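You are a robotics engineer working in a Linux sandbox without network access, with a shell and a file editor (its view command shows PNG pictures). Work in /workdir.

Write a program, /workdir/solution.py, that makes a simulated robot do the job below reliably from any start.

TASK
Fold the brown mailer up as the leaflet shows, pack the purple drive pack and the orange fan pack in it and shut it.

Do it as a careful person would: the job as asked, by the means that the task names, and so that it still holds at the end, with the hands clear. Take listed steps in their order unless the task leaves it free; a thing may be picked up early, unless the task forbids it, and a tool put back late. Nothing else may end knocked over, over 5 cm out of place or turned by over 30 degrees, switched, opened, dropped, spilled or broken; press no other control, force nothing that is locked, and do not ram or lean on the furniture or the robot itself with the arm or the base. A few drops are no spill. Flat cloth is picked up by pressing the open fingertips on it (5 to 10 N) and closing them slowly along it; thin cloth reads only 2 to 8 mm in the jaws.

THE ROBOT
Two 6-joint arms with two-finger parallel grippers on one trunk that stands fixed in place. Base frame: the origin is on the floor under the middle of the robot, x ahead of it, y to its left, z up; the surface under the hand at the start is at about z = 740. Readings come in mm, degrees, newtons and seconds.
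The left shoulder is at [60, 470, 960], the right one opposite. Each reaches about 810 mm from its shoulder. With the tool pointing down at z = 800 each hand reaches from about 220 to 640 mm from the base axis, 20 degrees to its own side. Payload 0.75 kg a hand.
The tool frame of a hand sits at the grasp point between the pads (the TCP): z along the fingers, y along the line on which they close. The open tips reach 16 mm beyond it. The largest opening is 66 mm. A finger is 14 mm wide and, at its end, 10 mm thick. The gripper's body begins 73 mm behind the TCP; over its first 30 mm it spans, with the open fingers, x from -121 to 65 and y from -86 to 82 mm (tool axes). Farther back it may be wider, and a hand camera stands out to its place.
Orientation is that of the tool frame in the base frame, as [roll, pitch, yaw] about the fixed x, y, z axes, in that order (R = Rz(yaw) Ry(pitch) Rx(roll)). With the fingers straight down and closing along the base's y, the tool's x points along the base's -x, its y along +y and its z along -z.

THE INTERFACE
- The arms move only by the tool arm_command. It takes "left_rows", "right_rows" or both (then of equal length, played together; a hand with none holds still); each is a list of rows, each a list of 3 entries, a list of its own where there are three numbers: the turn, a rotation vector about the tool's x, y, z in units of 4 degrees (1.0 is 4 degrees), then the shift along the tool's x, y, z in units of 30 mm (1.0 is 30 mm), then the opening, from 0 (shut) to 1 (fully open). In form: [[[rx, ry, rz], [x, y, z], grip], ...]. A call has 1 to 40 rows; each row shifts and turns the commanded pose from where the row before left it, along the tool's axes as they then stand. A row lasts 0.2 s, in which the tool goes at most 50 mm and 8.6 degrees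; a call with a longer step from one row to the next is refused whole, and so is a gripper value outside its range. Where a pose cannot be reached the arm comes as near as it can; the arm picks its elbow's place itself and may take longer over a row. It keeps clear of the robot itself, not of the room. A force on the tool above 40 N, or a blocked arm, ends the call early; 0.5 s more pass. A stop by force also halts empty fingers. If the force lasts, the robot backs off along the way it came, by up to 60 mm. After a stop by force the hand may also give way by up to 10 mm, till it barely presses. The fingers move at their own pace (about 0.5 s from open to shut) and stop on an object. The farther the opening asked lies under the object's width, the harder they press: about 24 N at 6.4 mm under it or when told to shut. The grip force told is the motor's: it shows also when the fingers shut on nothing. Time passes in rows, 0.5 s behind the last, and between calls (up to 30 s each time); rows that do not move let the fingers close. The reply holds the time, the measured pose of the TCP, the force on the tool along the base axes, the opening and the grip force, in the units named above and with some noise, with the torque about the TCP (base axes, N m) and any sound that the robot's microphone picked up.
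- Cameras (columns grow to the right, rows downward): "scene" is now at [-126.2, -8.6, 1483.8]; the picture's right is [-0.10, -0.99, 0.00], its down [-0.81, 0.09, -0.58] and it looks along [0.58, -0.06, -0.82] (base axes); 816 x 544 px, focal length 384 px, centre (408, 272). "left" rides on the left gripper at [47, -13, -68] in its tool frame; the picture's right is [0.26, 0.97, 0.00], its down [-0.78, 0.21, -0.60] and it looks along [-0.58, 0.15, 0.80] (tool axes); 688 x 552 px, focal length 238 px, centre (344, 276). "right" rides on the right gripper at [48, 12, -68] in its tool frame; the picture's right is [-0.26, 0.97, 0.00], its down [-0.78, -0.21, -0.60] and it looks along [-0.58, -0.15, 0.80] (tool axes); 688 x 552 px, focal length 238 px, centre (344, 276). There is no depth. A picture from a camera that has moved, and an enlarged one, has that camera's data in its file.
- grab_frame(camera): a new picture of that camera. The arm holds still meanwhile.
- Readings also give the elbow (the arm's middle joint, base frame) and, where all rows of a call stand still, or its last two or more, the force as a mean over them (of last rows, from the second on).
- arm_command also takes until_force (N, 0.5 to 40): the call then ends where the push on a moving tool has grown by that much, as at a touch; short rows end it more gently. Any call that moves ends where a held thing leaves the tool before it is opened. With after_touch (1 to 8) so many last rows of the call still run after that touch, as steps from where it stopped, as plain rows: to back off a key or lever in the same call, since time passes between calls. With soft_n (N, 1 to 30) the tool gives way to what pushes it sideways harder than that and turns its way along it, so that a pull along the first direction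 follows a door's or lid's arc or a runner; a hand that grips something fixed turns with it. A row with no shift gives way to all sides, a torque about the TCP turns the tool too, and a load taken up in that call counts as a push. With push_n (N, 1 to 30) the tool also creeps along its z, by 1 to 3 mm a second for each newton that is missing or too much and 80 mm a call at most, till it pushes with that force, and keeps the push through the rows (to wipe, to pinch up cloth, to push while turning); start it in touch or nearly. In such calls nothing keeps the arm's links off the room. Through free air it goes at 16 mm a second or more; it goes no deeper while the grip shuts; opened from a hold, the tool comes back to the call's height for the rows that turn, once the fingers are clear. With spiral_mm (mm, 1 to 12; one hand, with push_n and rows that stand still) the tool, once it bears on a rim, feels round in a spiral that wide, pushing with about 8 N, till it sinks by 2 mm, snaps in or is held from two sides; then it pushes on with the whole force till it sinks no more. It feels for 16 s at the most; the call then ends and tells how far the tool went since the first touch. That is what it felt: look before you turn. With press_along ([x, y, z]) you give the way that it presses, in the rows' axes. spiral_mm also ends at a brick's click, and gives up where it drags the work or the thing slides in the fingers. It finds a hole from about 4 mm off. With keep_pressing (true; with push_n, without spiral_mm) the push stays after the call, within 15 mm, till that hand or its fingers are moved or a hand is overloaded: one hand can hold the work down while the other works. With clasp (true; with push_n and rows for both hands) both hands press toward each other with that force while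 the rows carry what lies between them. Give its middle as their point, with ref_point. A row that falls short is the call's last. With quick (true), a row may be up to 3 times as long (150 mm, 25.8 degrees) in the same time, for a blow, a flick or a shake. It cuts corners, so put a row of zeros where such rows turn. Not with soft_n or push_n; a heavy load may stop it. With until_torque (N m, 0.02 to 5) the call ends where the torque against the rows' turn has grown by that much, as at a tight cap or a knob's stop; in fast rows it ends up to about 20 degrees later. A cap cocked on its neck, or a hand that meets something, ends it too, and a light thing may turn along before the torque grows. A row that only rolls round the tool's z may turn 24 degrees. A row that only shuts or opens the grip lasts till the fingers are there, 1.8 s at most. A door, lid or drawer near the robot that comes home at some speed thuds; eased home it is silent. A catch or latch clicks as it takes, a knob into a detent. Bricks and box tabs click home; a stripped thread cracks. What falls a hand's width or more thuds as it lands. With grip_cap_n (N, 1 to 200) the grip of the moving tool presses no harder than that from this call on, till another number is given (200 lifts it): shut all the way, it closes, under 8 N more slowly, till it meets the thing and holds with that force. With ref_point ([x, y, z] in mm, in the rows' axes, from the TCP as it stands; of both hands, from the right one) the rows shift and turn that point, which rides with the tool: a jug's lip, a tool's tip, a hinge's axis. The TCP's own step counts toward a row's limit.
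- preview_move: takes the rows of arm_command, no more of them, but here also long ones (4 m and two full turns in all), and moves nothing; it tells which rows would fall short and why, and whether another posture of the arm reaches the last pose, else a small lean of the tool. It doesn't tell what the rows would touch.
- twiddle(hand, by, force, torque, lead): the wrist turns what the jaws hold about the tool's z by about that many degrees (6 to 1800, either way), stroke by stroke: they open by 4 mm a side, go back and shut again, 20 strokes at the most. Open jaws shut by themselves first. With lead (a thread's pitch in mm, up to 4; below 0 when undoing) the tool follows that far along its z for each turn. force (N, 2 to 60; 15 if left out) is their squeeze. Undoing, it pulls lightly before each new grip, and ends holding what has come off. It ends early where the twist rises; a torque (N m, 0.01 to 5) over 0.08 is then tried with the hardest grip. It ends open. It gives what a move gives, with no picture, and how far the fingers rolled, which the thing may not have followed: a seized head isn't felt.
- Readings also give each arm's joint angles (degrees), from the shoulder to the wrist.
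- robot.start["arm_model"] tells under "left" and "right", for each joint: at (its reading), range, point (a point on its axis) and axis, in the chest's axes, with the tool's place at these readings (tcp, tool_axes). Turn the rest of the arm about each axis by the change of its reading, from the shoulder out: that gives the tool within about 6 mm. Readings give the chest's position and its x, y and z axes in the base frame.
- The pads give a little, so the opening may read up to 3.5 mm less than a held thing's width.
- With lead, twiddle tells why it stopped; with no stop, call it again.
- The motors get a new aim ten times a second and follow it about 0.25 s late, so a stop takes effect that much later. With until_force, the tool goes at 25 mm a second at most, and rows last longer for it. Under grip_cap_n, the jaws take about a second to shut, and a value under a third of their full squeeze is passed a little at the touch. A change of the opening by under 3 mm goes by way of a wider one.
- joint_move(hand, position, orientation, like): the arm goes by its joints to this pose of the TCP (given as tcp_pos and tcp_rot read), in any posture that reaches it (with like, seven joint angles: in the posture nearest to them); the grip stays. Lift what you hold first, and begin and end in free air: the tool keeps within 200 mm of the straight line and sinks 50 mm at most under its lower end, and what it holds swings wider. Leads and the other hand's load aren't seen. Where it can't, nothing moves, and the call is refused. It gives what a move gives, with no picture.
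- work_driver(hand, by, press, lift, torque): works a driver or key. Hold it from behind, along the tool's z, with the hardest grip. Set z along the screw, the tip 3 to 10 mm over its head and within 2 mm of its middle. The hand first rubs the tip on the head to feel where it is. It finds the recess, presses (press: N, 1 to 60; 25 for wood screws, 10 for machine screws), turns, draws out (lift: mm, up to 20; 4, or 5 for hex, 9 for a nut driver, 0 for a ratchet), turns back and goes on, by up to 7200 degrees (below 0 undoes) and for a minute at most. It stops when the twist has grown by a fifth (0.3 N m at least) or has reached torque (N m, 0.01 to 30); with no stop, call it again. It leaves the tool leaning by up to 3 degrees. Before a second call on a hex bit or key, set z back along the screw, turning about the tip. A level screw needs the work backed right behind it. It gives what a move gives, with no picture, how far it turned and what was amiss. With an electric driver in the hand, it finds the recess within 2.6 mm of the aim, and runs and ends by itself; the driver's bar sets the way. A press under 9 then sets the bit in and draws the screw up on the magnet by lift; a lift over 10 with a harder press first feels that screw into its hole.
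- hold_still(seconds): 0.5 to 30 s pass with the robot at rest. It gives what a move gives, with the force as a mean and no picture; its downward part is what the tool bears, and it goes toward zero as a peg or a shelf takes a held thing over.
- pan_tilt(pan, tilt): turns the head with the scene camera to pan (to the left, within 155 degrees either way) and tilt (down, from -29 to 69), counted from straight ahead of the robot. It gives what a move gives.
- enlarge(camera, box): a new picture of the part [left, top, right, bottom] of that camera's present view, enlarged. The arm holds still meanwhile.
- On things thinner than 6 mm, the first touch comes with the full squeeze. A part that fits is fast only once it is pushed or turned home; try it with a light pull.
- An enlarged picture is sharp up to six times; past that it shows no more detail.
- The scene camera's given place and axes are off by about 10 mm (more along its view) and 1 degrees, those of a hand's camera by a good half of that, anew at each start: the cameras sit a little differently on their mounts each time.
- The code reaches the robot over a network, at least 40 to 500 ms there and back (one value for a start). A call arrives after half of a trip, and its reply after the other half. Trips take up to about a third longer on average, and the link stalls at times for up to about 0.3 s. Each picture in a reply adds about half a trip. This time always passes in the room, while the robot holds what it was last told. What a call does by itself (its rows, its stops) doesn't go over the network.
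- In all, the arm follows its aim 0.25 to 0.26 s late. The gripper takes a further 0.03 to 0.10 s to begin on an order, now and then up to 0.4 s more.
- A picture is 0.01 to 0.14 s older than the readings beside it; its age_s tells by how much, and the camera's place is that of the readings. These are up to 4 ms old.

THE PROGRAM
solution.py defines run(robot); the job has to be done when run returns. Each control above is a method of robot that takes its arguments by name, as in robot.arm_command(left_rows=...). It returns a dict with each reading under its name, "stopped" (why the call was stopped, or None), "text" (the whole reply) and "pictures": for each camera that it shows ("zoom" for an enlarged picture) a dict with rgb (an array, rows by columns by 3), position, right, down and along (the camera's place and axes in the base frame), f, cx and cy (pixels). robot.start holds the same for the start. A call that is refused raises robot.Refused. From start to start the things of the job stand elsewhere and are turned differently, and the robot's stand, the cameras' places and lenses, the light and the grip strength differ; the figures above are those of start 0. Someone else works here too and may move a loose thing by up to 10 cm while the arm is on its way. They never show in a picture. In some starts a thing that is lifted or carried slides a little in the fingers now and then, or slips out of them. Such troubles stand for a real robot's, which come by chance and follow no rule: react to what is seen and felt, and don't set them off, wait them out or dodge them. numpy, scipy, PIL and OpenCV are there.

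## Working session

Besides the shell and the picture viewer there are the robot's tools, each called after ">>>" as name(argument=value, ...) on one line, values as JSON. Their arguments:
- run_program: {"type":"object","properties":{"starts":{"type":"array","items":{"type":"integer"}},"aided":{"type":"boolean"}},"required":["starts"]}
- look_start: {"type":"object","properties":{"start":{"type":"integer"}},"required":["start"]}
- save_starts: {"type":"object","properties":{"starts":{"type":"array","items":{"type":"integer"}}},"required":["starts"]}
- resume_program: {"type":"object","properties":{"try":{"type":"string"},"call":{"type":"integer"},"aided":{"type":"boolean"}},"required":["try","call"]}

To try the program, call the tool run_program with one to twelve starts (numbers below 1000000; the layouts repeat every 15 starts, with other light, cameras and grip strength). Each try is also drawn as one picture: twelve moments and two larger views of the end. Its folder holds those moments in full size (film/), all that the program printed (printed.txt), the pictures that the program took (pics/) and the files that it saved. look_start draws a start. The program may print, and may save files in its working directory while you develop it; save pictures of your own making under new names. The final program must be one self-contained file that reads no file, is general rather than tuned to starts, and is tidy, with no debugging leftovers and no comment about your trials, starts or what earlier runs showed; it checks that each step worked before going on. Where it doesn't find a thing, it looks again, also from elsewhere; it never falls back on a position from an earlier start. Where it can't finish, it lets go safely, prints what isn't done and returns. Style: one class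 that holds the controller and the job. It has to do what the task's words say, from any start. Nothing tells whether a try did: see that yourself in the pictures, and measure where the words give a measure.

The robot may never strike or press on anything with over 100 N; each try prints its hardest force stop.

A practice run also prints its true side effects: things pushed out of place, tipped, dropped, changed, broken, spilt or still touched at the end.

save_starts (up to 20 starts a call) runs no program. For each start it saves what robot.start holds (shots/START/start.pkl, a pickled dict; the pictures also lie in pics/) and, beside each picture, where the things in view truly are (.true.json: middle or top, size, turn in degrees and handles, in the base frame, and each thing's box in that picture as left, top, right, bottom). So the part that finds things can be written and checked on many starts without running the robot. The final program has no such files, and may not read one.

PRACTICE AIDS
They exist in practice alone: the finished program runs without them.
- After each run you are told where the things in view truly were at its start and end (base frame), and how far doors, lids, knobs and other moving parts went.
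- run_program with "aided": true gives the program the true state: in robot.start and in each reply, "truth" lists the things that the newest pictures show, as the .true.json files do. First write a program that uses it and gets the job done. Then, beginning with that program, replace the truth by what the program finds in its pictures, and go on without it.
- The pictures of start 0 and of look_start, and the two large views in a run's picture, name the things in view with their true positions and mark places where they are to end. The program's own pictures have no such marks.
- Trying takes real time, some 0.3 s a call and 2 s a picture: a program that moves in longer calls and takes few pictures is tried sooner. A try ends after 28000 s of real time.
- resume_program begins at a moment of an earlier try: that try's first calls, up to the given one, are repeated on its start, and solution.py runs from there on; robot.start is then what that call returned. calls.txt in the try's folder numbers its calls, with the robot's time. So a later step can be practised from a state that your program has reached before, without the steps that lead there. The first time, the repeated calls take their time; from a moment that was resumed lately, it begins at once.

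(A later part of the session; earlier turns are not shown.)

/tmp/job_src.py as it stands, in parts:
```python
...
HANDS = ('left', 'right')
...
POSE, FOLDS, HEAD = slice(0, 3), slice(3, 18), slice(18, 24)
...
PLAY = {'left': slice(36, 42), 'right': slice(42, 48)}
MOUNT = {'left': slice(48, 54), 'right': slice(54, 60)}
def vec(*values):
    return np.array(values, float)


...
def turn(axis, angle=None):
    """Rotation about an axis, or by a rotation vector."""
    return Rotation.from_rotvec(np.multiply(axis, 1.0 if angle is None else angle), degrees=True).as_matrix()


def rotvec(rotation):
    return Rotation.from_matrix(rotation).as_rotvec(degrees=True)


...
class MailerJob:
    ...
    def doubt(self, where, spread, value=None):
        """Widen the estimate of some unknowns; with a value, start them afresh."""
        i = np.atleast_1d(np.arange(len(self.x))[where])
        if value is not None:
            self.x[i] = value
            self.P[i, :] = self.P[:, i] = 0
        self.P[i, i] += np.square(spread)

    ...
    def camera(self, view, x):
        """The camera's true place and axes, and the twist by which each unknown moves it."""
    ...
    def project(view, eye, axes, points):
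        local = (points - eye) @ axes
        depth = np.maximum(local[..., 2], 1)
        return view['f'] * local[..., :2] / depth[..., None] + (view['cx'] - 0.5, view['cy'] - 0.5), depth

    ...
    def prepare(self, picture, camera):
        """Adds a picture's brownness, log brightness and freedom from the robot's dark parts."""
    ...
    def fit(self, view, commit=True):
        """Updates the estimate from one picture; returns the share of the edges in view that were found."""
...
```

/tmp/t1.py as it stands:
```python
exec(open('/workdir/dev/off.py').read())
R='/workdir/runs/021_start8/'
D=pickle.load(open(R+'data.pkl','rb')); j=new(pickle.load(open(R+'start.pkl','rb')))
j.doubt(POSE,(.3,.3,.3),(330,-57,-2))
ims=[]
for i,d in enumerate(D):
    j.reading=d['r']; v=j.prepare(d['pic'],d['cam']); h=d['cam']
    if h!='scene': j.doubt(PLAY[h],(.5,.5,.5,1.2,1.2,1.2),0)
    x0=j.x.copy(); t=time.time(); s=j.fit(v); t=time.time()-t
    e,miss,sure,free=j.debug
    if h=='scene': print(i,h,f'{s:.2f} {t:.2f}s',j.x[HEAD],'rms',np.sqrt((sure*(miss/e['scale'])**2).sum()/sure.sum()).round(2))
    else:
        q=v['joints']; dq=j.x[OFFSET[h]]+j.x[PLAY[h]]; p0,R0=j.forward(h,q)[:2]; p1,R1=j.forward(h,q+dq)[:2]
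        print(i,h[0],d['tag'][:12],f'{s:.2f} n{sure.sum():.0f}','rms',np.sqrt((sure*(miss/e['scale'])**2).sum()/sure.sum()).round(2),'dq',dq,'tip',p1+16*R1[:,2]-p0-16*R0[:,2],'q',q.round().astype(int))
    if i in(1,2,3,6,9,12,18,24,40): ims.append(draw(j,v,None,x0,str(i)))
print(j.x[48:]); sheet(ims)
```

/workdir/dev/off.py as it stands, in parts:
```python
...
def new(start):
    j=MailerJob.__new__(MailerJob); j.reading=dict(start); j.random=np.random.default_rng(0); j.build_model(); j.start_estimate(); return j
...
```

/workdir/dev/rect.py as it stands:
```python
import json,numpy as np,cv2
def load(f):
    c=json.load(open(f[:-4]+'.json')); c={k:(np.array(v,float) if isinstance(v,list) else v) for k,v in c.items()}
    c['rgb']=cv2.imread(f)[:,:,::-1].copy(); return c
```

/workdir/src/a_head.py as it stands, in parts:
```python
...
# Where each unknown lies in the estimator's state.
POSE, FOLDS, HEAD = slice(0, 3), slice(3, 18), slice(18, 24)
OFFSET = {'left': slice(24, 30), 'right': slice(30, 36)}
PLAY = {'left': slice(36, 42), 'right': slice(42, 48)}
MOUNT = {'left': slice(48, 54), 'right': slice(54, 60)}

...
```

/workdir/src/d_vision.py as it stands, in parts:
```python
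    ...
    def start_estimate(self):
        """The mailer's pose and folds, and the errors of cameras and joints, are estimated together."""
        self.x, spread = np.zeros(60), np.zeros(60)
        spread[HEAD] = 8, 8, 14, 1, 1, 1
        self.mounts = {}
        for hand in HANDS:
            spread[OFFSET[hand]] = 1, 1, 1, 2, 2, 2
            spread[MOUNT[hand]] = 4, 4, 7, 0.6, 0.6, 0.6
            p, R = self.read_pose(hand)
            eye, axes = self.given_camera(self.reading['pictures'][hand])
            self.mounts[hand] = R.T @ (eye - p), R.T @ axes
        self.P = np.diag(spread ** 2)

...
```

```bash
cd /workdir; python3 - <<'E'
import re
a=open('src/a_head.py').read()
a=a.replace("slice(3, 18), slice(18, 24)","slice(3, 19), slice(19, 25)").replace("slice(24, 30), 'right': slice(30, 36)","slice(25, 31), 'right': slice(31, 37)").replace("slice(36, 42), 'right': slice(42, 48)","slice(37, 43), 'right': slice(43, 49)").replace("slice(48, 54), 'right': slice(54, 60)","slice(49, 55), 'right': slice(55, 61)")
open('src/a_head.py','w').write(a)
d=open('src/d_vision.py').read()
d=d.replace("2:18","2:19").replace("np.zeros(60)","np.zeros(61)")
open('src/d_vision.py','w').write(d)
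E
sed -i 's/x\[48:\]/x[49:]/' /tmp/t1.py; cp /tmp/t1.py dev/t1.py; cat dev/collect.py; python3 /tmp/t1.py
```

```text
def job(b):
    D=[]
    def rec(cam,r,tag=''):
        pic=list(r['pictures'].values())[0]; b.r=r
        D.append(dict(cam=cam,pic={k:v for k,v in pic.items()},r={k:v for k,v in b.r.items() if k not in('pictures','text','arm_model')},tag=tag,cmd=dict(b.cmd))); pickle.dump(D,open('data.pkl','wb'))
    pickle.dump({k:v for k,v in b.robot.start.items()},open('start.pkl','wb'))
    def wj(h,p,R):
        p=np.array(p,float); q=ik(h,p,R)+BIAS; p,R,_=fk(h,q)
        b.r=b.robot.joint_move(hand=h,position=list(p),orientation=list(Rot.from_matrix(R).as_euler('xyz',degrees=True)),like=list(np.insert(q,2,0)))
        b.cmd[h]=(p,R); b.want[h]=(p,R)
    wj('left',[330,560,1020],down(0,0)); wj('right',[330,-560,1020],down(0,0))
    rec('scene',b.robot.grab_frame(camera='scene')); b.cam=b.r['pictures']['scene']; b.locate()
    b.zoom((70,0,0),200); rec('scene',b.r)
    rng=np.random.default_rng(1)
    for h,s in(('left',1),('right',-1)):
        see=lambda tag='':rec(h,b.robot.grab_frame(camera=h),tag)
        b.jump(h,[60,40*s,100],down(0,0)); b.go(**{h:(None,None,1)},n=3); see('open'); b.go(**{h:(None,None,0)},n=4); see('shut'); b.go(**{h:(None,None,.8)},n=3)
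        n=0
        while n<14:
            p=V(rng.uniform(-20,130),s*rng.uniform(-20,160),rng.uniform(60,140)); R=rot([*rng.normal(size=2),0],rng.uniform(0,35))@down(s*rng.uniform(-150,60),0)
            q=ik(h,*b.tow(h,p,R))
            if q is None or (q<LO+15).any() or (q>HI-15).any() or q[2]<25: continue
            n+=1
            try: b.go(**{h:(p,R)},step=40,quiet=True)
            except Stop as e: log(e); b.jump(h,p,R)
            see('free')
        b.jump(h,[70,150*s,100],down(-90*s,0,-90*s)); b.go(**{h:(V(70,155*s,30),None,0)}); see('low')
        for d in((5,0,0),(-10,0,0),(5,5,0),(0,-10,0)): b.go(**{h:(b.aim(h)[0]+d,)},quiet=True); see('step')
        b.go(**{h:(V(70,155*s,12),)}); b.touch(h,0,4); see('touch4')
        for F in((0,0,-12),(5,0,-12),(-5,0,-12),(0,5,-12),(0,-5,-12)): b.go(**{h:(None,None,None,F)},ff=0); see(f'F{F}')
        up(b,h,80); b.off[h][:]=0
        wj(h,[330,560*s,1020],down(0,0))
0 scene 0.93 0.15s [ 0.2  0.6 17.3  0.3 -0.4  0.1] rms 0.79
1 scene 0.91 0.16s [ 1.7  0.7 21.4  0.3 -0.5  0.2] rms 0.38
2 l open 0.92 n148 rms 0.29 dq [-0.8  0.4  0.5 -0.1 -0.8 -0.3] tip [ 7.   4.3 -6.4] q [56 61 29  0 90 54]
3 l shut 0.93 n119 rms 0.28 dq [-0.9  0.4  0.4  0.1 -0.8 -0.4] tip [ 7.4  4.6 -6.3] q [56 61 27  0 91 54]
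4 l free 0.90 n73 rms 0.21 dq [-0.4  0.6  0.5 -0.2 -0.7 -0.5] tip [ 1.7  4.8 -7.6] q [42 38 81 17 61 56]
5 l free 0.91 n126 rms 0.29 dq [-0.8  0.2  0.3  0.1 -0.6 -0.4] tip [ 5.9  4.4 -3.8] q [59 43 69 -6 61 68]
6 l free 0.89 n160 rms 0.38 dq [ 0.1  0.2 -0.2 -0.1 -0.7  0.5] tip [ 0.9 -3.1 -0.3] q [ 57  30  83   0  49 -36]
7 l free 0.91 n127 rms 0.27 dq [-0.1 -0.1  0.2 -0.3 -0.2  0.2] tip [1.9 0.8 0.5] q [ 63  40  74 -22  83  46]
8 l free 0.86 n217 rms 0.49 dq [ 0.1 -0.1  0.2  0.2 -0.5  0.5] tip [-0.4 -2.2  0.5] q [ 46  50  45   7  85 -90]
9 l free 0.92 n105 rms 0.3 dq [ 0.1 -0.1  0.2 -0.4 -0.2  0.5] tip [0.2 0.  0. ] q [46 45 54  0 81 29]
10 l free 0.90 n88 rms 0.24 dq [ 0.1 -0.2  0.3 -0.  -0.2  0.2] tip [-1.5 -0.1 -0.4] q [37 43 74 31 64 73]
11 l free 0.92 n154 rms 0.3 dq [-0.1 -0.3  0.3 -0.  -0.3  0.2] tip [0.8 0.7 0.9] q [59 42 61  1 78 48]
12 l free 0.92 n113 rms 0.24 dq [ 0.  -0.2  0.3 -0.2 -0.3  0.3] tip [0.5 0.3 0.6] q [58 51 56  4 74 38]
13 l free 0.89 n118 rms 0.33 dq [ 0.1 -0.2  0.3 -0.1 -0.2  0.3] tip [-0.6  0.3 -0.2] q [44 42 66 22 78 57]
14 l free 0.82 n99 rms 0.41 dq [-0.  -0.2  0.2  0.4 -0.4  0.1] tip [-0.5 -1.4  0.7] q [ 52  47  63   9  71 -87]
15 l free 0.93 n134 rms 0.24 dq [-0.  -0.3  0.3 -0.  -0.2  0.2] tip [0.5 0.3 0.9] q [56 48 52 -3 94 44]
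16 l free 0.89 n141 rms 0.35 dq [ 0.  -0.2  0.1 -0.  -0.1  0.4] tip [-0.1 -0.6  1.6] q [ 56  33  78  -7  55 -15]
17 l free 0.90 n135 rms 0.36 dq [-0.1 -0.4  0.3  0.4 -0.2 -0. ] tip [-0.6  0.1  1.8] q [ 63  39  78  -1  44 115]
18 l low 0.88 n39 rms 0.14 dq [ 0.1 -0.3  0.3  0.1 -0.3  0.2] tip [-0.5 -0.6  1.2] q [47 43 77  0 60 45]
19 l step 0.90 n46 rms 0.18 dq [ 0.1 -0.3  0.3  0.1 -0.3  0.1] tip [-0.8 -0.6  1.2] q [47 44 76  0 60 45]
20 l step 0.87 n35 rms 0.11 dq [ 0.1 -0.3  0.3  0.1 -0.3  0.2] tip [-0.6 -0.6  1.1] q [48 44 78  0 59 46]
21 l step 0.88 n39 rms 0.17 dq [ 0.1 -0.3  0.3  0.1 -0.3  0.3] tip [-0.7 -0.6  1.1] q [47 44 78  0 59 45]
22 l step 0.89 n39 rms 0.14 dq [ 0.  -0.3  0.3  0.  -0.3  0.2] tip [-0.3 -0.3  1.2] q [48 44 75  0 61 46]
23 l touch4 0.82 n30 rms 0.05 dq [ 0.1 -0.3  0.3  0.1 -0.3  0.2] tip [-0.5 -0.9  1.3] q [47 47 77  0 56 45]
24 l F(0, 0, -12) 0.83 n30 rms 0.06 dq [ 0.1 -0.3  0.3  0.1 -0.3  0.2] tip [-0.6 -1.   1.3] q [47 47 77  0 56 45]
25 l F(5, 0, -12) 0.83 n30 rms 0.09 dq [ 0.1 -0.3  0.3  0.1 -0.3  0.1] tip [-0.6 -1.   1.4] q [47 47 77  0 56 45]
26 l F(-5, 0, -12 0.82 n30 rms 0.07 dq [ 0.1 -0.3  0.3  0.1 -0.3  0.2] tip [-0.5 -1.   1.4] q [47 47 77  0 56 45]
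27 l F(0, 5, -12) 0.83 n30 rms 0.07 dq [ 0.1 -0.3  0.3  0.1 -0.3  0.1] tip [-0.5 -1.1  1.4] q [47 47 77  0 56 45]
28 l F(0, -5, -12 0.82 n30 rms 0.06 dq [ 0.1 -0.3  0.3  0.  -0.3  0.2] tip [-0.5 -0.9  1.3] q [47 47 77  0 56 45]
29 r open 0.92 n150 rms 0.28 dq [ 1.5  0.3 -0.3 -2.4 -1.4  1.3] tip [ 0.2  8.4 -1.1] q [48 35 78  0 67 50]
30 r shut 0.88 n123 rms 0.3 dq [ 1.5  0.3 -0.3 -2.2 -1.3  1.1] tip [ 0.3  8.1 -1.3] q [48 35 78  0 67 51]
31 r free 0.92 n104 rms 0.37 dq [ 1.5  0.3  0.  -1.9 -1.3  1.2] tip [ 0.2  9.4 -1.2] q [ 48  35  77 -21  81  11]
32 r free 0.90 n176 rms 0.37 dq [ 1.7  0.3  0.3 -2.1 -1.6  1.5] tip [-4.   9.9 -2.2] q [ 65  33  92 -27  69  -8]
33 r free 0.88 n87 rms 0.16 dq [ 1.4  0.1  0.3 -2.2 -1.6  0.9] tip [ 0.9  5.9 -2.4] q [43 45 66 -2 79 74]
34 r free 0.88 n138 rms 0.38 dq [ 1.4 -0.3  0.4 -1.6 -1.7  0.8] tip [-0.8  4.  -3.2] q [ 41  39  83  14  85 -29]
35 r free 0.91 n118 rms 0.21 dq [ 1.4 -0.3  0.4 -2.1 -1.4  1. ] tip [-0.6  7.8  2.7] q [ 44  32  82 -14  62 100]
36 r free 0.90 n176 rms 0.39 dq [ 1.8 -0.3  0.5 -2.1 -1.4  1.5] tip [-1.   6.8  0.6] q [ 49  18 104 -11  67 -14]
37 r free 0.93 n133 rms 0.38 dq [ 1.4 -0.2  0.7 -2.6 -2.   1.3] tip [-5.1  7.7  1.5] q [53 28 95  0 30 -2]
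38 r free 0.88 n125 rms 0.31 dq [ 1.4 -0.2  0.7 -1.7 -2.1  0.8] tip [-0.6  4.  -4.6] q [38 39 85 11 84 14]
39 r free 0.88 n99 rms 0.39 dq [ 1.6 -0.3  0.7 -2.5 -1.7  1.7] tip [-3.5  8.5  1.4] q [ 44  26  98 -10  42 -20]
40 r free 0.94 n126 rms 0.32 dq [ 1.5 -0.3  0.6 -2.  -2.4  0.8] tip [-2.8  4.9 -1.9] q [43 32 93 34 43 -1]
41 r free 0.90 n216 rms 0.41 dq [ 1.3 -0.6  1.1 -2.1 -2.   1. ] tip [-1.5  5.2  0.7] q [ 39  26  93  -2  53 -92]
42 r free 0.91 n187 rms 0.41 dq [ 1.3 -0.7  1.3 -2.  -2.2  0.8] tip [-1.   4.9 -0.3] q [ 40  36  72   0  71 -68]
43 r free 0.92 n182 rms 0.35 dq [ 1.4 -0.4  1.  -2.1 -1.9  1.1] tip [-2.1  7.9  0.7] q [ 51  33  89 -21  58 -55]
44 r free 0.89 n81 rms 0.31 dq [ 1.4 -0.4  1.  -2.1 -2.1  1. ] tip [-1.5  6.8 -0.4] q [49 43 69 -7 70 17]
45 r low 0.92 n85 rms 0.25 dq [ 1.4 -0.4  0.7 -2.2 -2.   1.2] tip [-0.3  5.6  0.1] q [ 37  30 103   0  47  39]
46 r step 0.92 n84 rms 0.25 dq [ 1.4 -0.4  0.8 -2.2 -2.   1.2] tip [-0.3  5.7 -0. ] q [ 37  30 102   0  48  39]
47 r step 0.90 n83 rms 0.22 dq [ 1.4 -0.4  0.8 -2.1 -2.   1.2] tip [-0.5  5.5 -0.2] q [ 38  30 104   0  46  40]
48 r step 0.92 n86 rms 0.26 dq [ 1.4 -0.4  0.8 -2.2 -1.9  1.3] tip [-0.4  5.5  0.1] q [ 38  30 102   0  48  40]
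49 r step 0.93 n84 rms 0.24 dq [ 1.4 -0.4  0.8 -2.2 -1.9  1.1] tip [-0.4  5.6  0.2] q [ 37  30 104   0  47  39]
50 r touch4 0.78 n65 rms 0.67 dq [ 1.2 -0.2  0.6 -2.  -1.6  2.4] tip [-0.2  4.5 -0.1] q [ 37  34 103   0  42  39]
51 r F(0, 0, -12) 0.83 n65 rms 0.67 dq [ 1.2 -0.3  0.6 -1.9 -1.5  2.3] tip [-0.5  4.6 -0.1] q [ 37  34 103   0  42  39]
52 r F(5, 0, -12) 0.83 n65 rms 0.66 dq [ 1.1 -0.3  0.6 -1.8 -1.6  2.3] tip [-0.5  4.6  0. ] q [ 37  34 103   0  42  39]
53 r F(-5, 0, -12 0.83 n65 rms 0.67 dq [ 1.2 -0.3  0.6 -1.8 -1.5  2.3] tip [-0.6  4.8  0.1] q [ 37  34 103   0  42  39]
54 r F(0, 5, -12) 0.83 n64 rms 0.65 dq [ 1.2 -0.3  0.6 -1.8 -1.6  2.2] tip [-0.7  4.7  0.1] q [ 37  34 103   0  42  39]
55 r F(0, -5, -12 0.83 n65 rms 0.67 dq [ 1.2 -0.3  0.6 -1.8 -1.5  2.2] tip [-0.8  4.9  0.2] q [ 37  34 103   0  42  39]
[ 8.8 -0.4 12.9  0.   0.  -0.2  6.4 -1.8 -0.5 -0.6 -0.5 -0.4]
```

View /tmp/m.png

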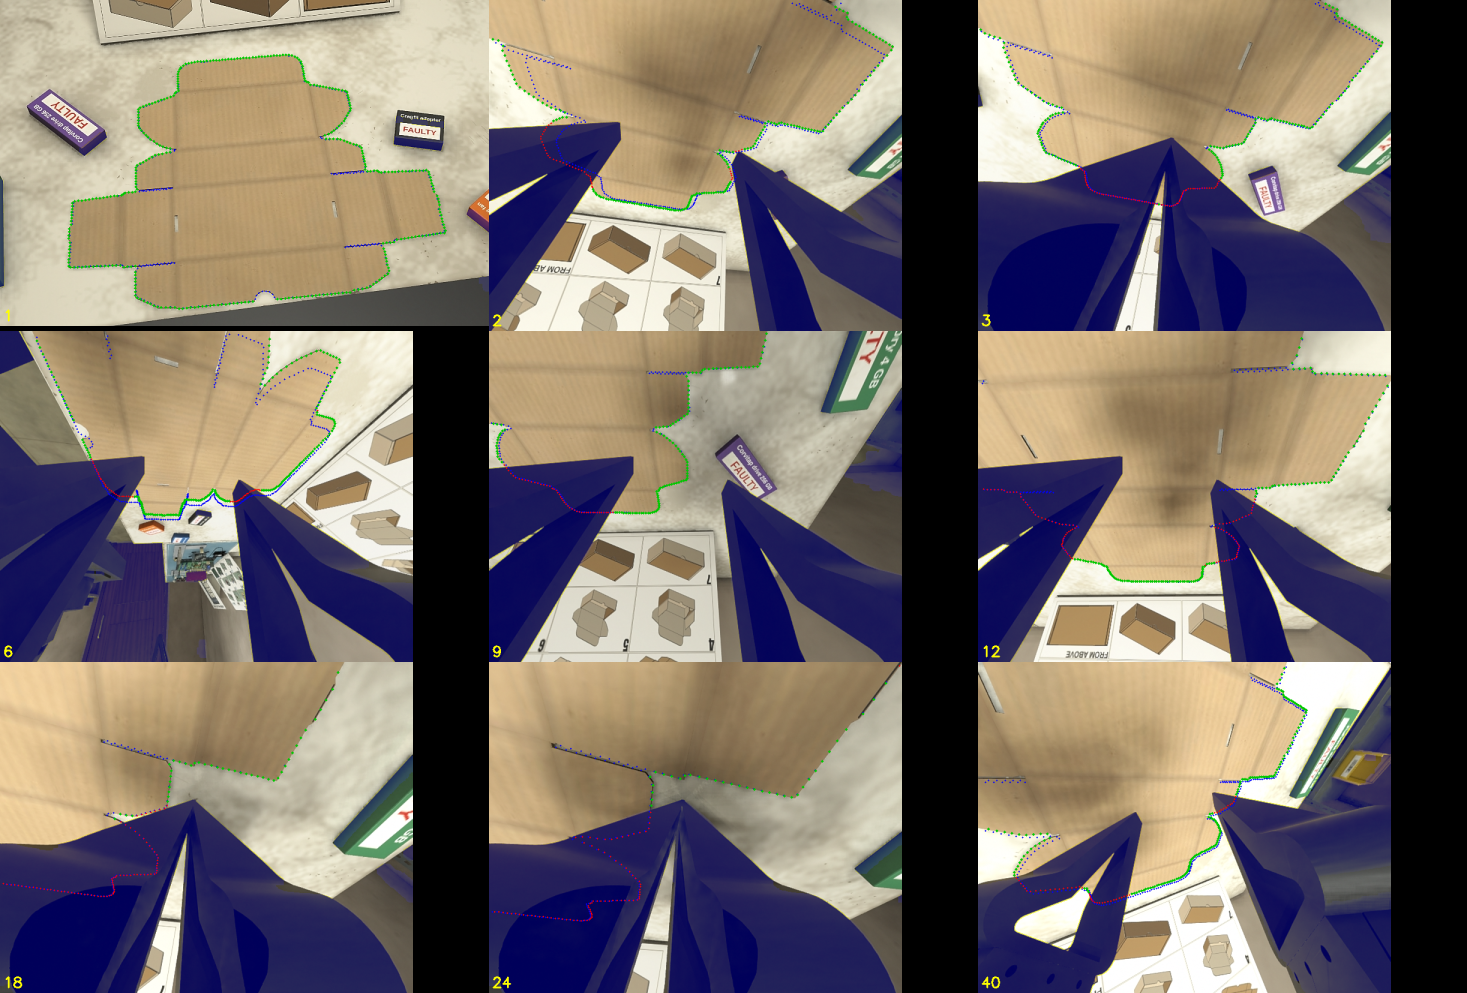

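```bash
cd /workdir; cat > dev/t2.py <<'E'
exec(open('/workdir/dev/off.py').read())
from scipy.optimize import least_squares
import json
OUT={}
for st in (8,3,2):
    R=f'/workdir/runs/021_start{st}/'
    D=pickle.load(open(R+'data.pkl','rb')); S=pickle.load(open(R+'start.pkl','rb')); j=new(S)
    t=[t for t in D[0]['r']['truth'] if t['name']=='brown mailer'][0]
    j.doubt(POSE,(.01,.01,.01),(t['centre'][0],t['centre'][1],t['yaw']+90))
    L=[]
    for i,d in enumerate(D):
        j.reading=d['r']; v=j.prepare(d['pic'],d['cam']); h=d['cam']
        if h!='scene': j.doubt(PLAY[h],(.5,.5,.5,1.2,1.2,1.2),0)
        s=j.fit(v)
        if h=='scene': continue
        keep=j.x.copy(),j.P.copy()
        x=j.x.copy(); j.P=np.zeros((61,61)); j.doubt(MOUNT[h],(5,5,5,2,2,2)); j.fit(v)
        eye,ax=j.camera(v,j.x)[:2]; C=j.P[MOUNT[h],MOUNT[h]]
        L.append(dict(h=h,q=v['joints'],eye=eye,ax=ax,C=C,tag=d['tag'],s=s,m=j.mounts[h],w=d['r'][h+'_gripper_width'],i=i))
        j.x,j.P=keep
    OUT[st]=L; print(st,len(L),[round(l['s'],1) for l in L],t['centre'],t['yaw'])
pickle.dump(OUT,open('/tmp/poses.pkl','wb'))
E
python3 dev/t2.py
cat > dev/t3.py <<'E'
exec(open('/workdir/dev/off.py').read())
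from scipy.optimize import least_squares
O=pickle.load(open('/tmp/poses.pkl','rb')); F=MailerJob.forward
def grav(h,q):
    p,R,P,A=F(h,q); m=[(1,(P[1]+P[2])/2,.8),(2,(P[2]+P[4])/2,.8),(5,p-110*R[:,2]-15*R[:,0],.8)]
    return np.array([sum(np.cross(c-P[k],[0,0,-9.8*w])@A[k]/1000 for n,c,w in m if n>=k) for k in range(6)])
for st,L0 in O.items():
  for h in HANDS:
    L=[l for l in L0 if l['h']==h and l['s']>.6]
    if len(L)<8: continue
    G=np.array([grav(h,l['q']) for l in L]); Q=np.array([l['q'] for l in L]); DQ=np.sign(np.diff(Q,axis=0,prepend=Q[:1]))
    def res(x,mode,raw=False):
        r=[];T=[]
        for l,g,dq in zip(L,G,DQ):
            q=l['q']+x[:6]+x[12:18]*{0:0,1:g,2:np.tanh(g/.05),3:dq,4:(l['q']-Q.mean(0))/50}[mode]
            p,R=F(h,q)[:2]; eye=p+R@l['m'][0]; ax=R@l['m'][1]; eye=eye+ax@x[6:9]; ax=ax@turn(x[9:12])
            e=np.r_[ax.T@(l['eye']-eye),rotvec(ax.T@l['ax'])]
            r.append(np.linalg.solve(np.linalg.cholesky(l['C']+1e-4*np.eye(6)),e)); T.append(e)
        if raw: return np.array(T)
        return np.r_[np.concatenate(r),x[:6]/3,x[6:9]/10,x[9:12]/1,x[12:]/2]
    for mode in range(5):
        s=least_squares(res,np.zeros(18),args=(mode,)); T=res(s.x,mode,True)[:17]
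        print(st,h,mode,f'{2*s.cost:.0f}','off',s.x[:6],'mount',s.x[6:12],'k',np.round(s.x[12:]*10),'rms',T.std(0))
E
python3 dev/t3.py
```

```text
8 54 [np.float64(0.9), np.float64(0.9), np.float64(0.9), np.float64(0.9), np.float64(0.9), np.float64(0.9), np.float64(0.9), np.float64(0.9), np.float64(0.9), np.float64(0.9), np.float64(0.9), np.float64(0.9), np.float64(0.8), np.float64(0.9), np.float64(0.9), np.float64(0.9), np.float64(0.9), np.float64(0.9), np.float64(0.9), np.float64(0.9), np.float64(0.9), np.float64(0.8), np.float64(0.8), np.float64(0.8), np.float64(0.8), np.float64(0.8), np.float64(0.8), np.float64(0.9), np.float64(0.9), np.float64(0.9), np.float64(0.9), np.float64(0.9), np.float64(0.9), np.float64(0.9), np.float64(0.9), np.float64(0.9), np.float64(0.9), np.float64(0.9), np.float64(0.9), np.float64(0.9), np.float64(0.9), np.float64(0.9), np.float64(0.9), np.float64(0.9), np.float64(0.9), np.float64(0.9), np.float64(0.9), np.float64(0.9), np.float64(0.8), np.float64(0.8), np.float64(0.8), np.float64(0.8), np.float64(0.8), np.float64(0.8)] [330.0, -57.0, 741.0] -92.0
3 0 [] [366.0, -50.0, 741.0] -93.0
2 27 [np.float64(1.0), np.float64(0.9), np.float64(0.9), np.float64(0.9), np.float64(0.9), np.float64(0.9), np.float64(1.0), np.float64(0.9), np.float64(0.9), np.float64(0.9), np.float64(1.0), np.float64(0.9), np.float64(0.9), np.float64(0.9), np.float64(1.0), np.float64(0.9), np.float64(0.9), np.float64(0.9), np.float64(0.7), np.float64(0.9), np.float64(0.9), np.float64(0.5), np.float64(0.5), np.float64(0.5), np.float64(0.5), np.float64(0.5), np.float64(0.5)] [334.0, 105.0, 741.0] -100.0
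8 left 0 104 off [ 0.1 -0.5  0.5 -0.  -0.3  0.5] mount [ 8.7 -1.  14.1 -0.1  0.1 -0.1] k [0. 0. 0. 0. 0. 0.] rms [0.4 0.7 0.3 0.2 0.1 0.1]
8 left 1 96 off [ 0.1 -0.3  0.5 -0.  -0.3  0.6] mount [ 8.6 -0.4 12.9 -0.1  0.1 -0.1] k [ 0. -0. -0. -4. -3.  5.] rms [0.4 0.7 0.3 0.2 0.1 0.1]
8 left 2 103 off [ 0.1 -0.3  0.3 -0.  -0.3  0.6] mount [ 8.7 -0.9 13.8 -0.1  0.1 -0.1] k [ 0. -1.  1. -0. -0.  0.] rms [0.4 0.7 0.3 0.2 0.1 0.1]
8 left 3 102 off [ 0.1 -0.5  0.5 -0.  -0.3  0.5] mount [ 8.7 -0.9 14.  -0.1  0.1 -0.1] k [-0. -0. -0.  0. -0. -0.] rms [0.4 0.7 0.3 0.2 0.1 0.1]
8 left 4 95 off [ 0.1 -0.4  0.5 -0.  -0.4  0.6] mount [ 8.7 -0.1 13.  -0.1  0.1 -0.1] k [-1.  1.  1.  1.  2. -0.] rms [0.4 0.7 0.3 0.2 0.1 0.1]
8 right 0 633 off [ 1.  -0.5  1.  -1.6 -2.   0.5] mount [ 7.1 -2.1 -1.1 -0.4 -0.5 -0.3] k [0. 0. 0. 0. 0. 0.] rms [1.1 1.5 0.6 0.3 0.2 0.2]
8 right 1 588 off [ 1.  -1.2  1.3 -1.6 -2.   0.5] mount [ 7.4 -2.5  0.1 -0.4 -0.5 -0.4] k [  0.   1.  -1.   5.   4. -20.] rms [1.1 1.6 0.7 0.4 0.2 0.2]
8 right 2 603 off [ 1.  -0.4  0.7 -1.6 -2.1  0.5] mount [ 7.2 -2.2 -0.6 -0.4 -0.5 -0.3] k [ 0. -2.  3.  0.  0. -2.] rms [1.1 1.6 0.6 0.4 0.2 0.2]
8 right 3 593 off [ 1.  -0.5  1.1 -1.6 -2.1  0.6] mount [ 7.3 -1.9 -1.1 -0.4 -0.5 -0.4] k [-0. -0. -0.  0. -0. -0.] rms [1.1 1.5 0.7 0.3 0.2 0.2]
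8 right 4 586 off [ 1.  -0.6  1.  -1.6 -2.   0.6] mount [ 7.3 -2.4 -0.4 -0.4 -0.5 -0.4] k [ 1.  1. -1.  0. -2.  1.] rms [1.1 1.5 0.7 0.4 0.3 0.2]
2 left 0 77 off [-0.7 -0.5  0.5  2.3 -0.4  0.7] mount [ 2.8  0.5  3.3 -0.8  0.2  0.1] k [0. 0. 0. 0. 0. 0.] rms [1.  0.6 0.5 0.2 0.2 0.1]
2 left 1 58 off [-0.7 -0.8  0.5  2.4 -0.5  0.6] mount [ 2.5  0.4  3.6 -0.8  0.3  0.1] k [-0.  0.  0.  0. -0. -4.] rms [0.8 0.6 0.5 0.2 0.1 0.1]
2 left 2 75 off [-0.7 -0.3  0.3  2.3 -0.4  0.7] mount [ 2.8  0.4  3.5 -0.8  0.2  0.1] k [-0. -1.  1.  0.  0. -0.] rms [1.  0.6 0.5 0.2 0.2 0.1]
2 left 3 73 off [-0.7 -0.5  0.5  2.3 -0.4  0.7] mount [ 2.8  0.5  3.3 -0.8  0.2  0. ] k [ 0.  0.  0.  0.  0. -0.] rms [1.  0.6 0.4 0.1 0.2 0.1]
2 left 4 53 off [-0.7 -0.6  0.6  2.4 -0.5  0.6] mount [ 2.5  0.3  3.7 -0.8  0.3  0.1] k [ 0.  0. -1. -0. -1. -0.] rms [0.8 0.6 0.5 0.2 0.1 0.1]
```

```bash
cd /workdir
cat > dev/t4.py <<'E'
exec(open('/workdir/dev/off.py').read())
ims=[]
for st,h,m in((8,'left',(8.7,-.7,13.5,-.1,.1,-.1)),(8,'right',(7.1,-2.1,-1,-.4,-.5,-.3)),(2,'left',(2.7,.4,3.5,-.8,.2,.1))):
    R=f'/workdir/runs/021_start{st}/'
    D=pickle.load(open(R+'data.pkl','rb')); S=pickle.load(open(R+'start.pkl','rb')); j=new(S); m=np.array(m)
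    e,a=j.mounts[h]; e=e+a@m[:3]; a=a@turn(m[3:]); print(e)
    for tag,sgs in(('open',(-1,1)),('shut',(1,)),('free',(-1,1))):
        d=[d for d in D if d['cam']==h and d['tag']==tag][0]; w=d['r'][h+'_gripper_width']
        for sg in sgs:
            c=j.project(d['pic'],e,a,vec(5,sg*w/2,16))[0]; x0,y0=(c-15).astype(int)
            im=cv2.resize(d['pic']['rgb'][y0:y0+40,x0:x0+30],None,fx=9,fy=9,interpolation=cv2.INTER_CUBIC)
            for X,col in(((5,0,16),(255,0,0)),((7,0,16),(0,255,0)),((-5,0,16),(0,255,255)),((5,2,16),(255,255,0)),((5,0,13),(255,0,255))):
                p=(j.project(d['pic'],e,a,vec(X[0],sg*(w/2+X[1]),X[2]))[0]-(x0,y0)+.5)*9; cv2.circle(im,tuple(p.astype(int)),3,col,-1)
            cv2.putText(im,f'{st}{h[0]} {w}',(3,20),0,.6,(255,255,0),2); ims.append(im)
cv2.imwrite('/tmp/m.png',np.vstack([np.hstack(ims[i:i+5]) for i in(0,5,10)])[:,:,::-1])
E
python3 dev/t4.py
```

```text
[ 43.9  -2.8 -56.4]
[ 47.9  19.9 -67.6]
[ 45.8  -8.7 -65.3]
```

View /tmp/m.png

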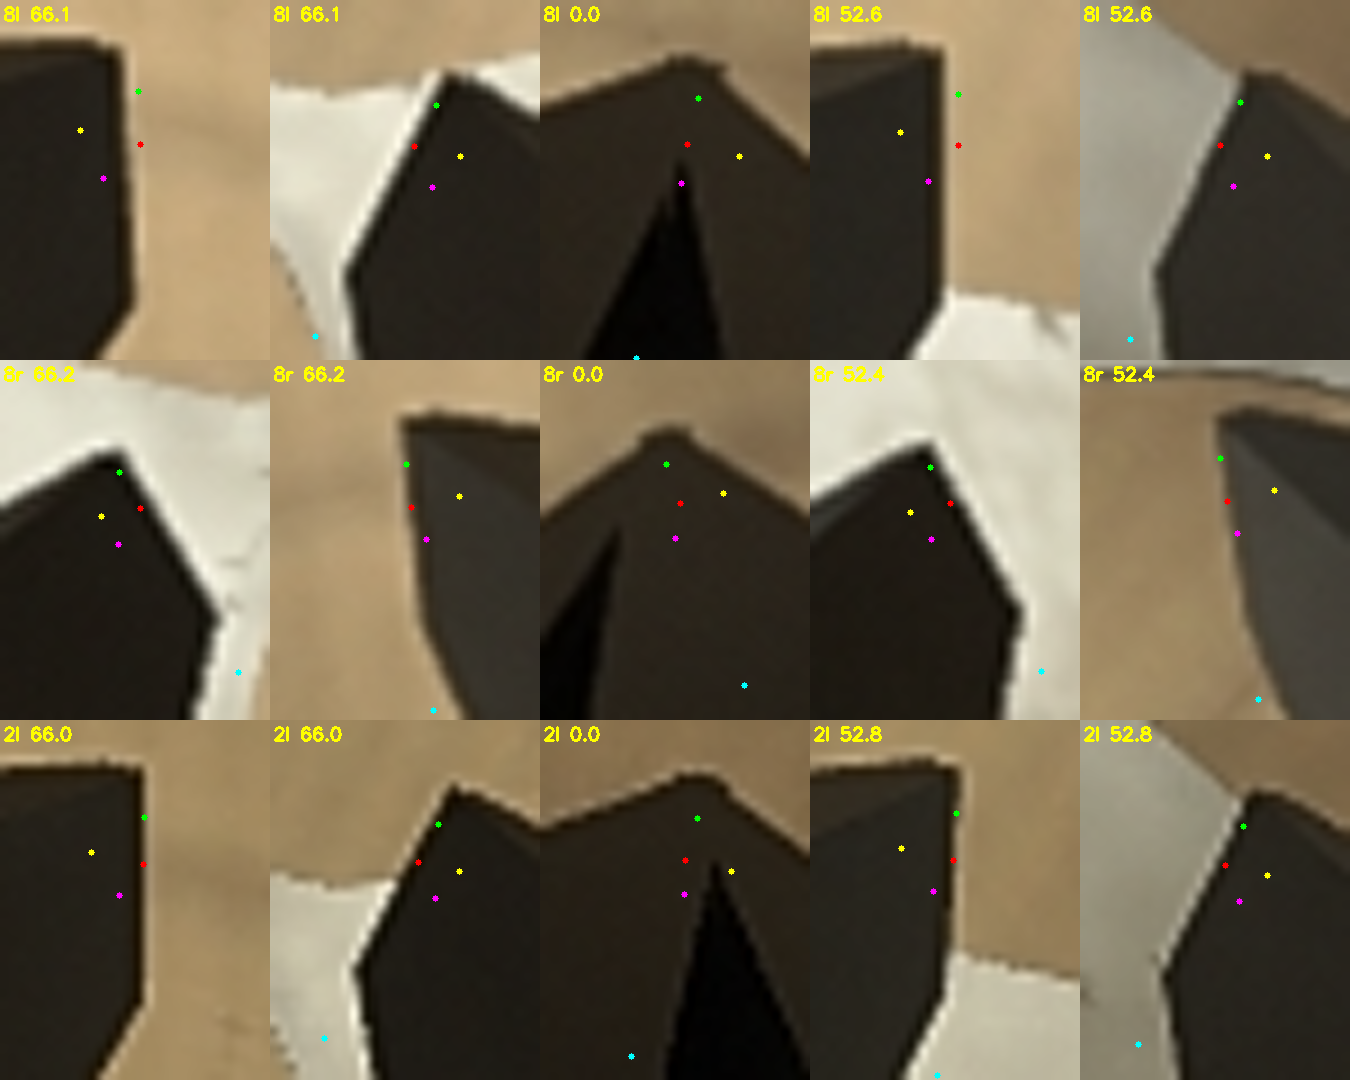

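```bash
cd /workdir
python3 - <<'E'
import cv2,numpy as np,glob
ims=[]
for s in range(15):
    im=cv2.imread(glob.glob(f'shots/{s}/pics/*scene.png')[0]); im=cv2.resize(im,None,fx=.62,fy=.62,interpolation=cv2.INTER_AREA); cv2.putText(im,str(s),(5,25),0,1,(0,255,255),2); ims.append(im)
cv2.imwrite('/tmp/m.png',np.vstack([np.hstack(ims[i:i+3]) for i in range(0,15,3)]))
E
cat dev/lay.py | head -30
```

```text
import sys,json,glob; sys.path.insert(0,'/workdir/dev')
from rect import *
def truth(s):
    T={}
    for f in glob.glob(f'/workdir/shots/{s}/pics/*.true.json'):
        for t in json.load(open(f))['things']: T[t['name']]=t
    return T
if __name__=='__main__':
  ims=[]
  for s in range(15):
    c=load(f'/workdir/shots/{s}/pics/000_scene.png'); S=.36
    x,y=np.meshgrid(np.arange(800,100,-1/S),np.arange(560,-520,-1/S),indexing='ij')
    d=np.stack([x,y,0*x+742],-1)-c['position']; z=d@c['along']
    im=cv2.remap(c['rgb'],(c['cx']+c['f']*(d@c['right'])/z).astype('f4'),(c['cy']+c['f']*(d@c['down'])/z).astype('f4'),cv2.INTER_LINEAR)
    px=lambda P:np.round(np.c_[(560-P[:,1])*S,(800-P[:,0])*S]).astype('i4')
    for n,t in truth(s).items():
        if 'yaw' not in t or not(n=='brown mailer' or n.endswith('pack')): continue
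        a=np.radians(t['yaw']+(90 if n=='brown mailer' else 0)); M=np.array([[np.cos(a),-np.sin(a)],[np.sin(a),np.cos(a)]])
        if n=='brown mailer':
            H=np.array([(-104,93),(-86,137),(-50,137),(-43,211),(43,211),(50,137),(178,134),(199,87),(250,83)]); P=np.r_[H,H[::-1]*[1,-1]]
        else: P=np.array([(1,1),(1,-1),(-1,-1),(-1,1)])*np.array(t['size'][:2])/2
        cv2.polylines(im,[px(P@M.T+t['centre'][:2])],True,(255,0,0),1)
    cv2.drawMarker(im,tuple(px(np.array([[320,0]]))[0]),(0,0,255)); cv2.putText(im,str(s),(3,15),0,.5,(255,255,0),2); ims.append(im)
  ims.append(im*0); cv2.imwrite('/tmp/m.png',np.vstack([np.hstack(ims[i:i+4]) for i in range(0,16,4)])[:,:,::-1])
```

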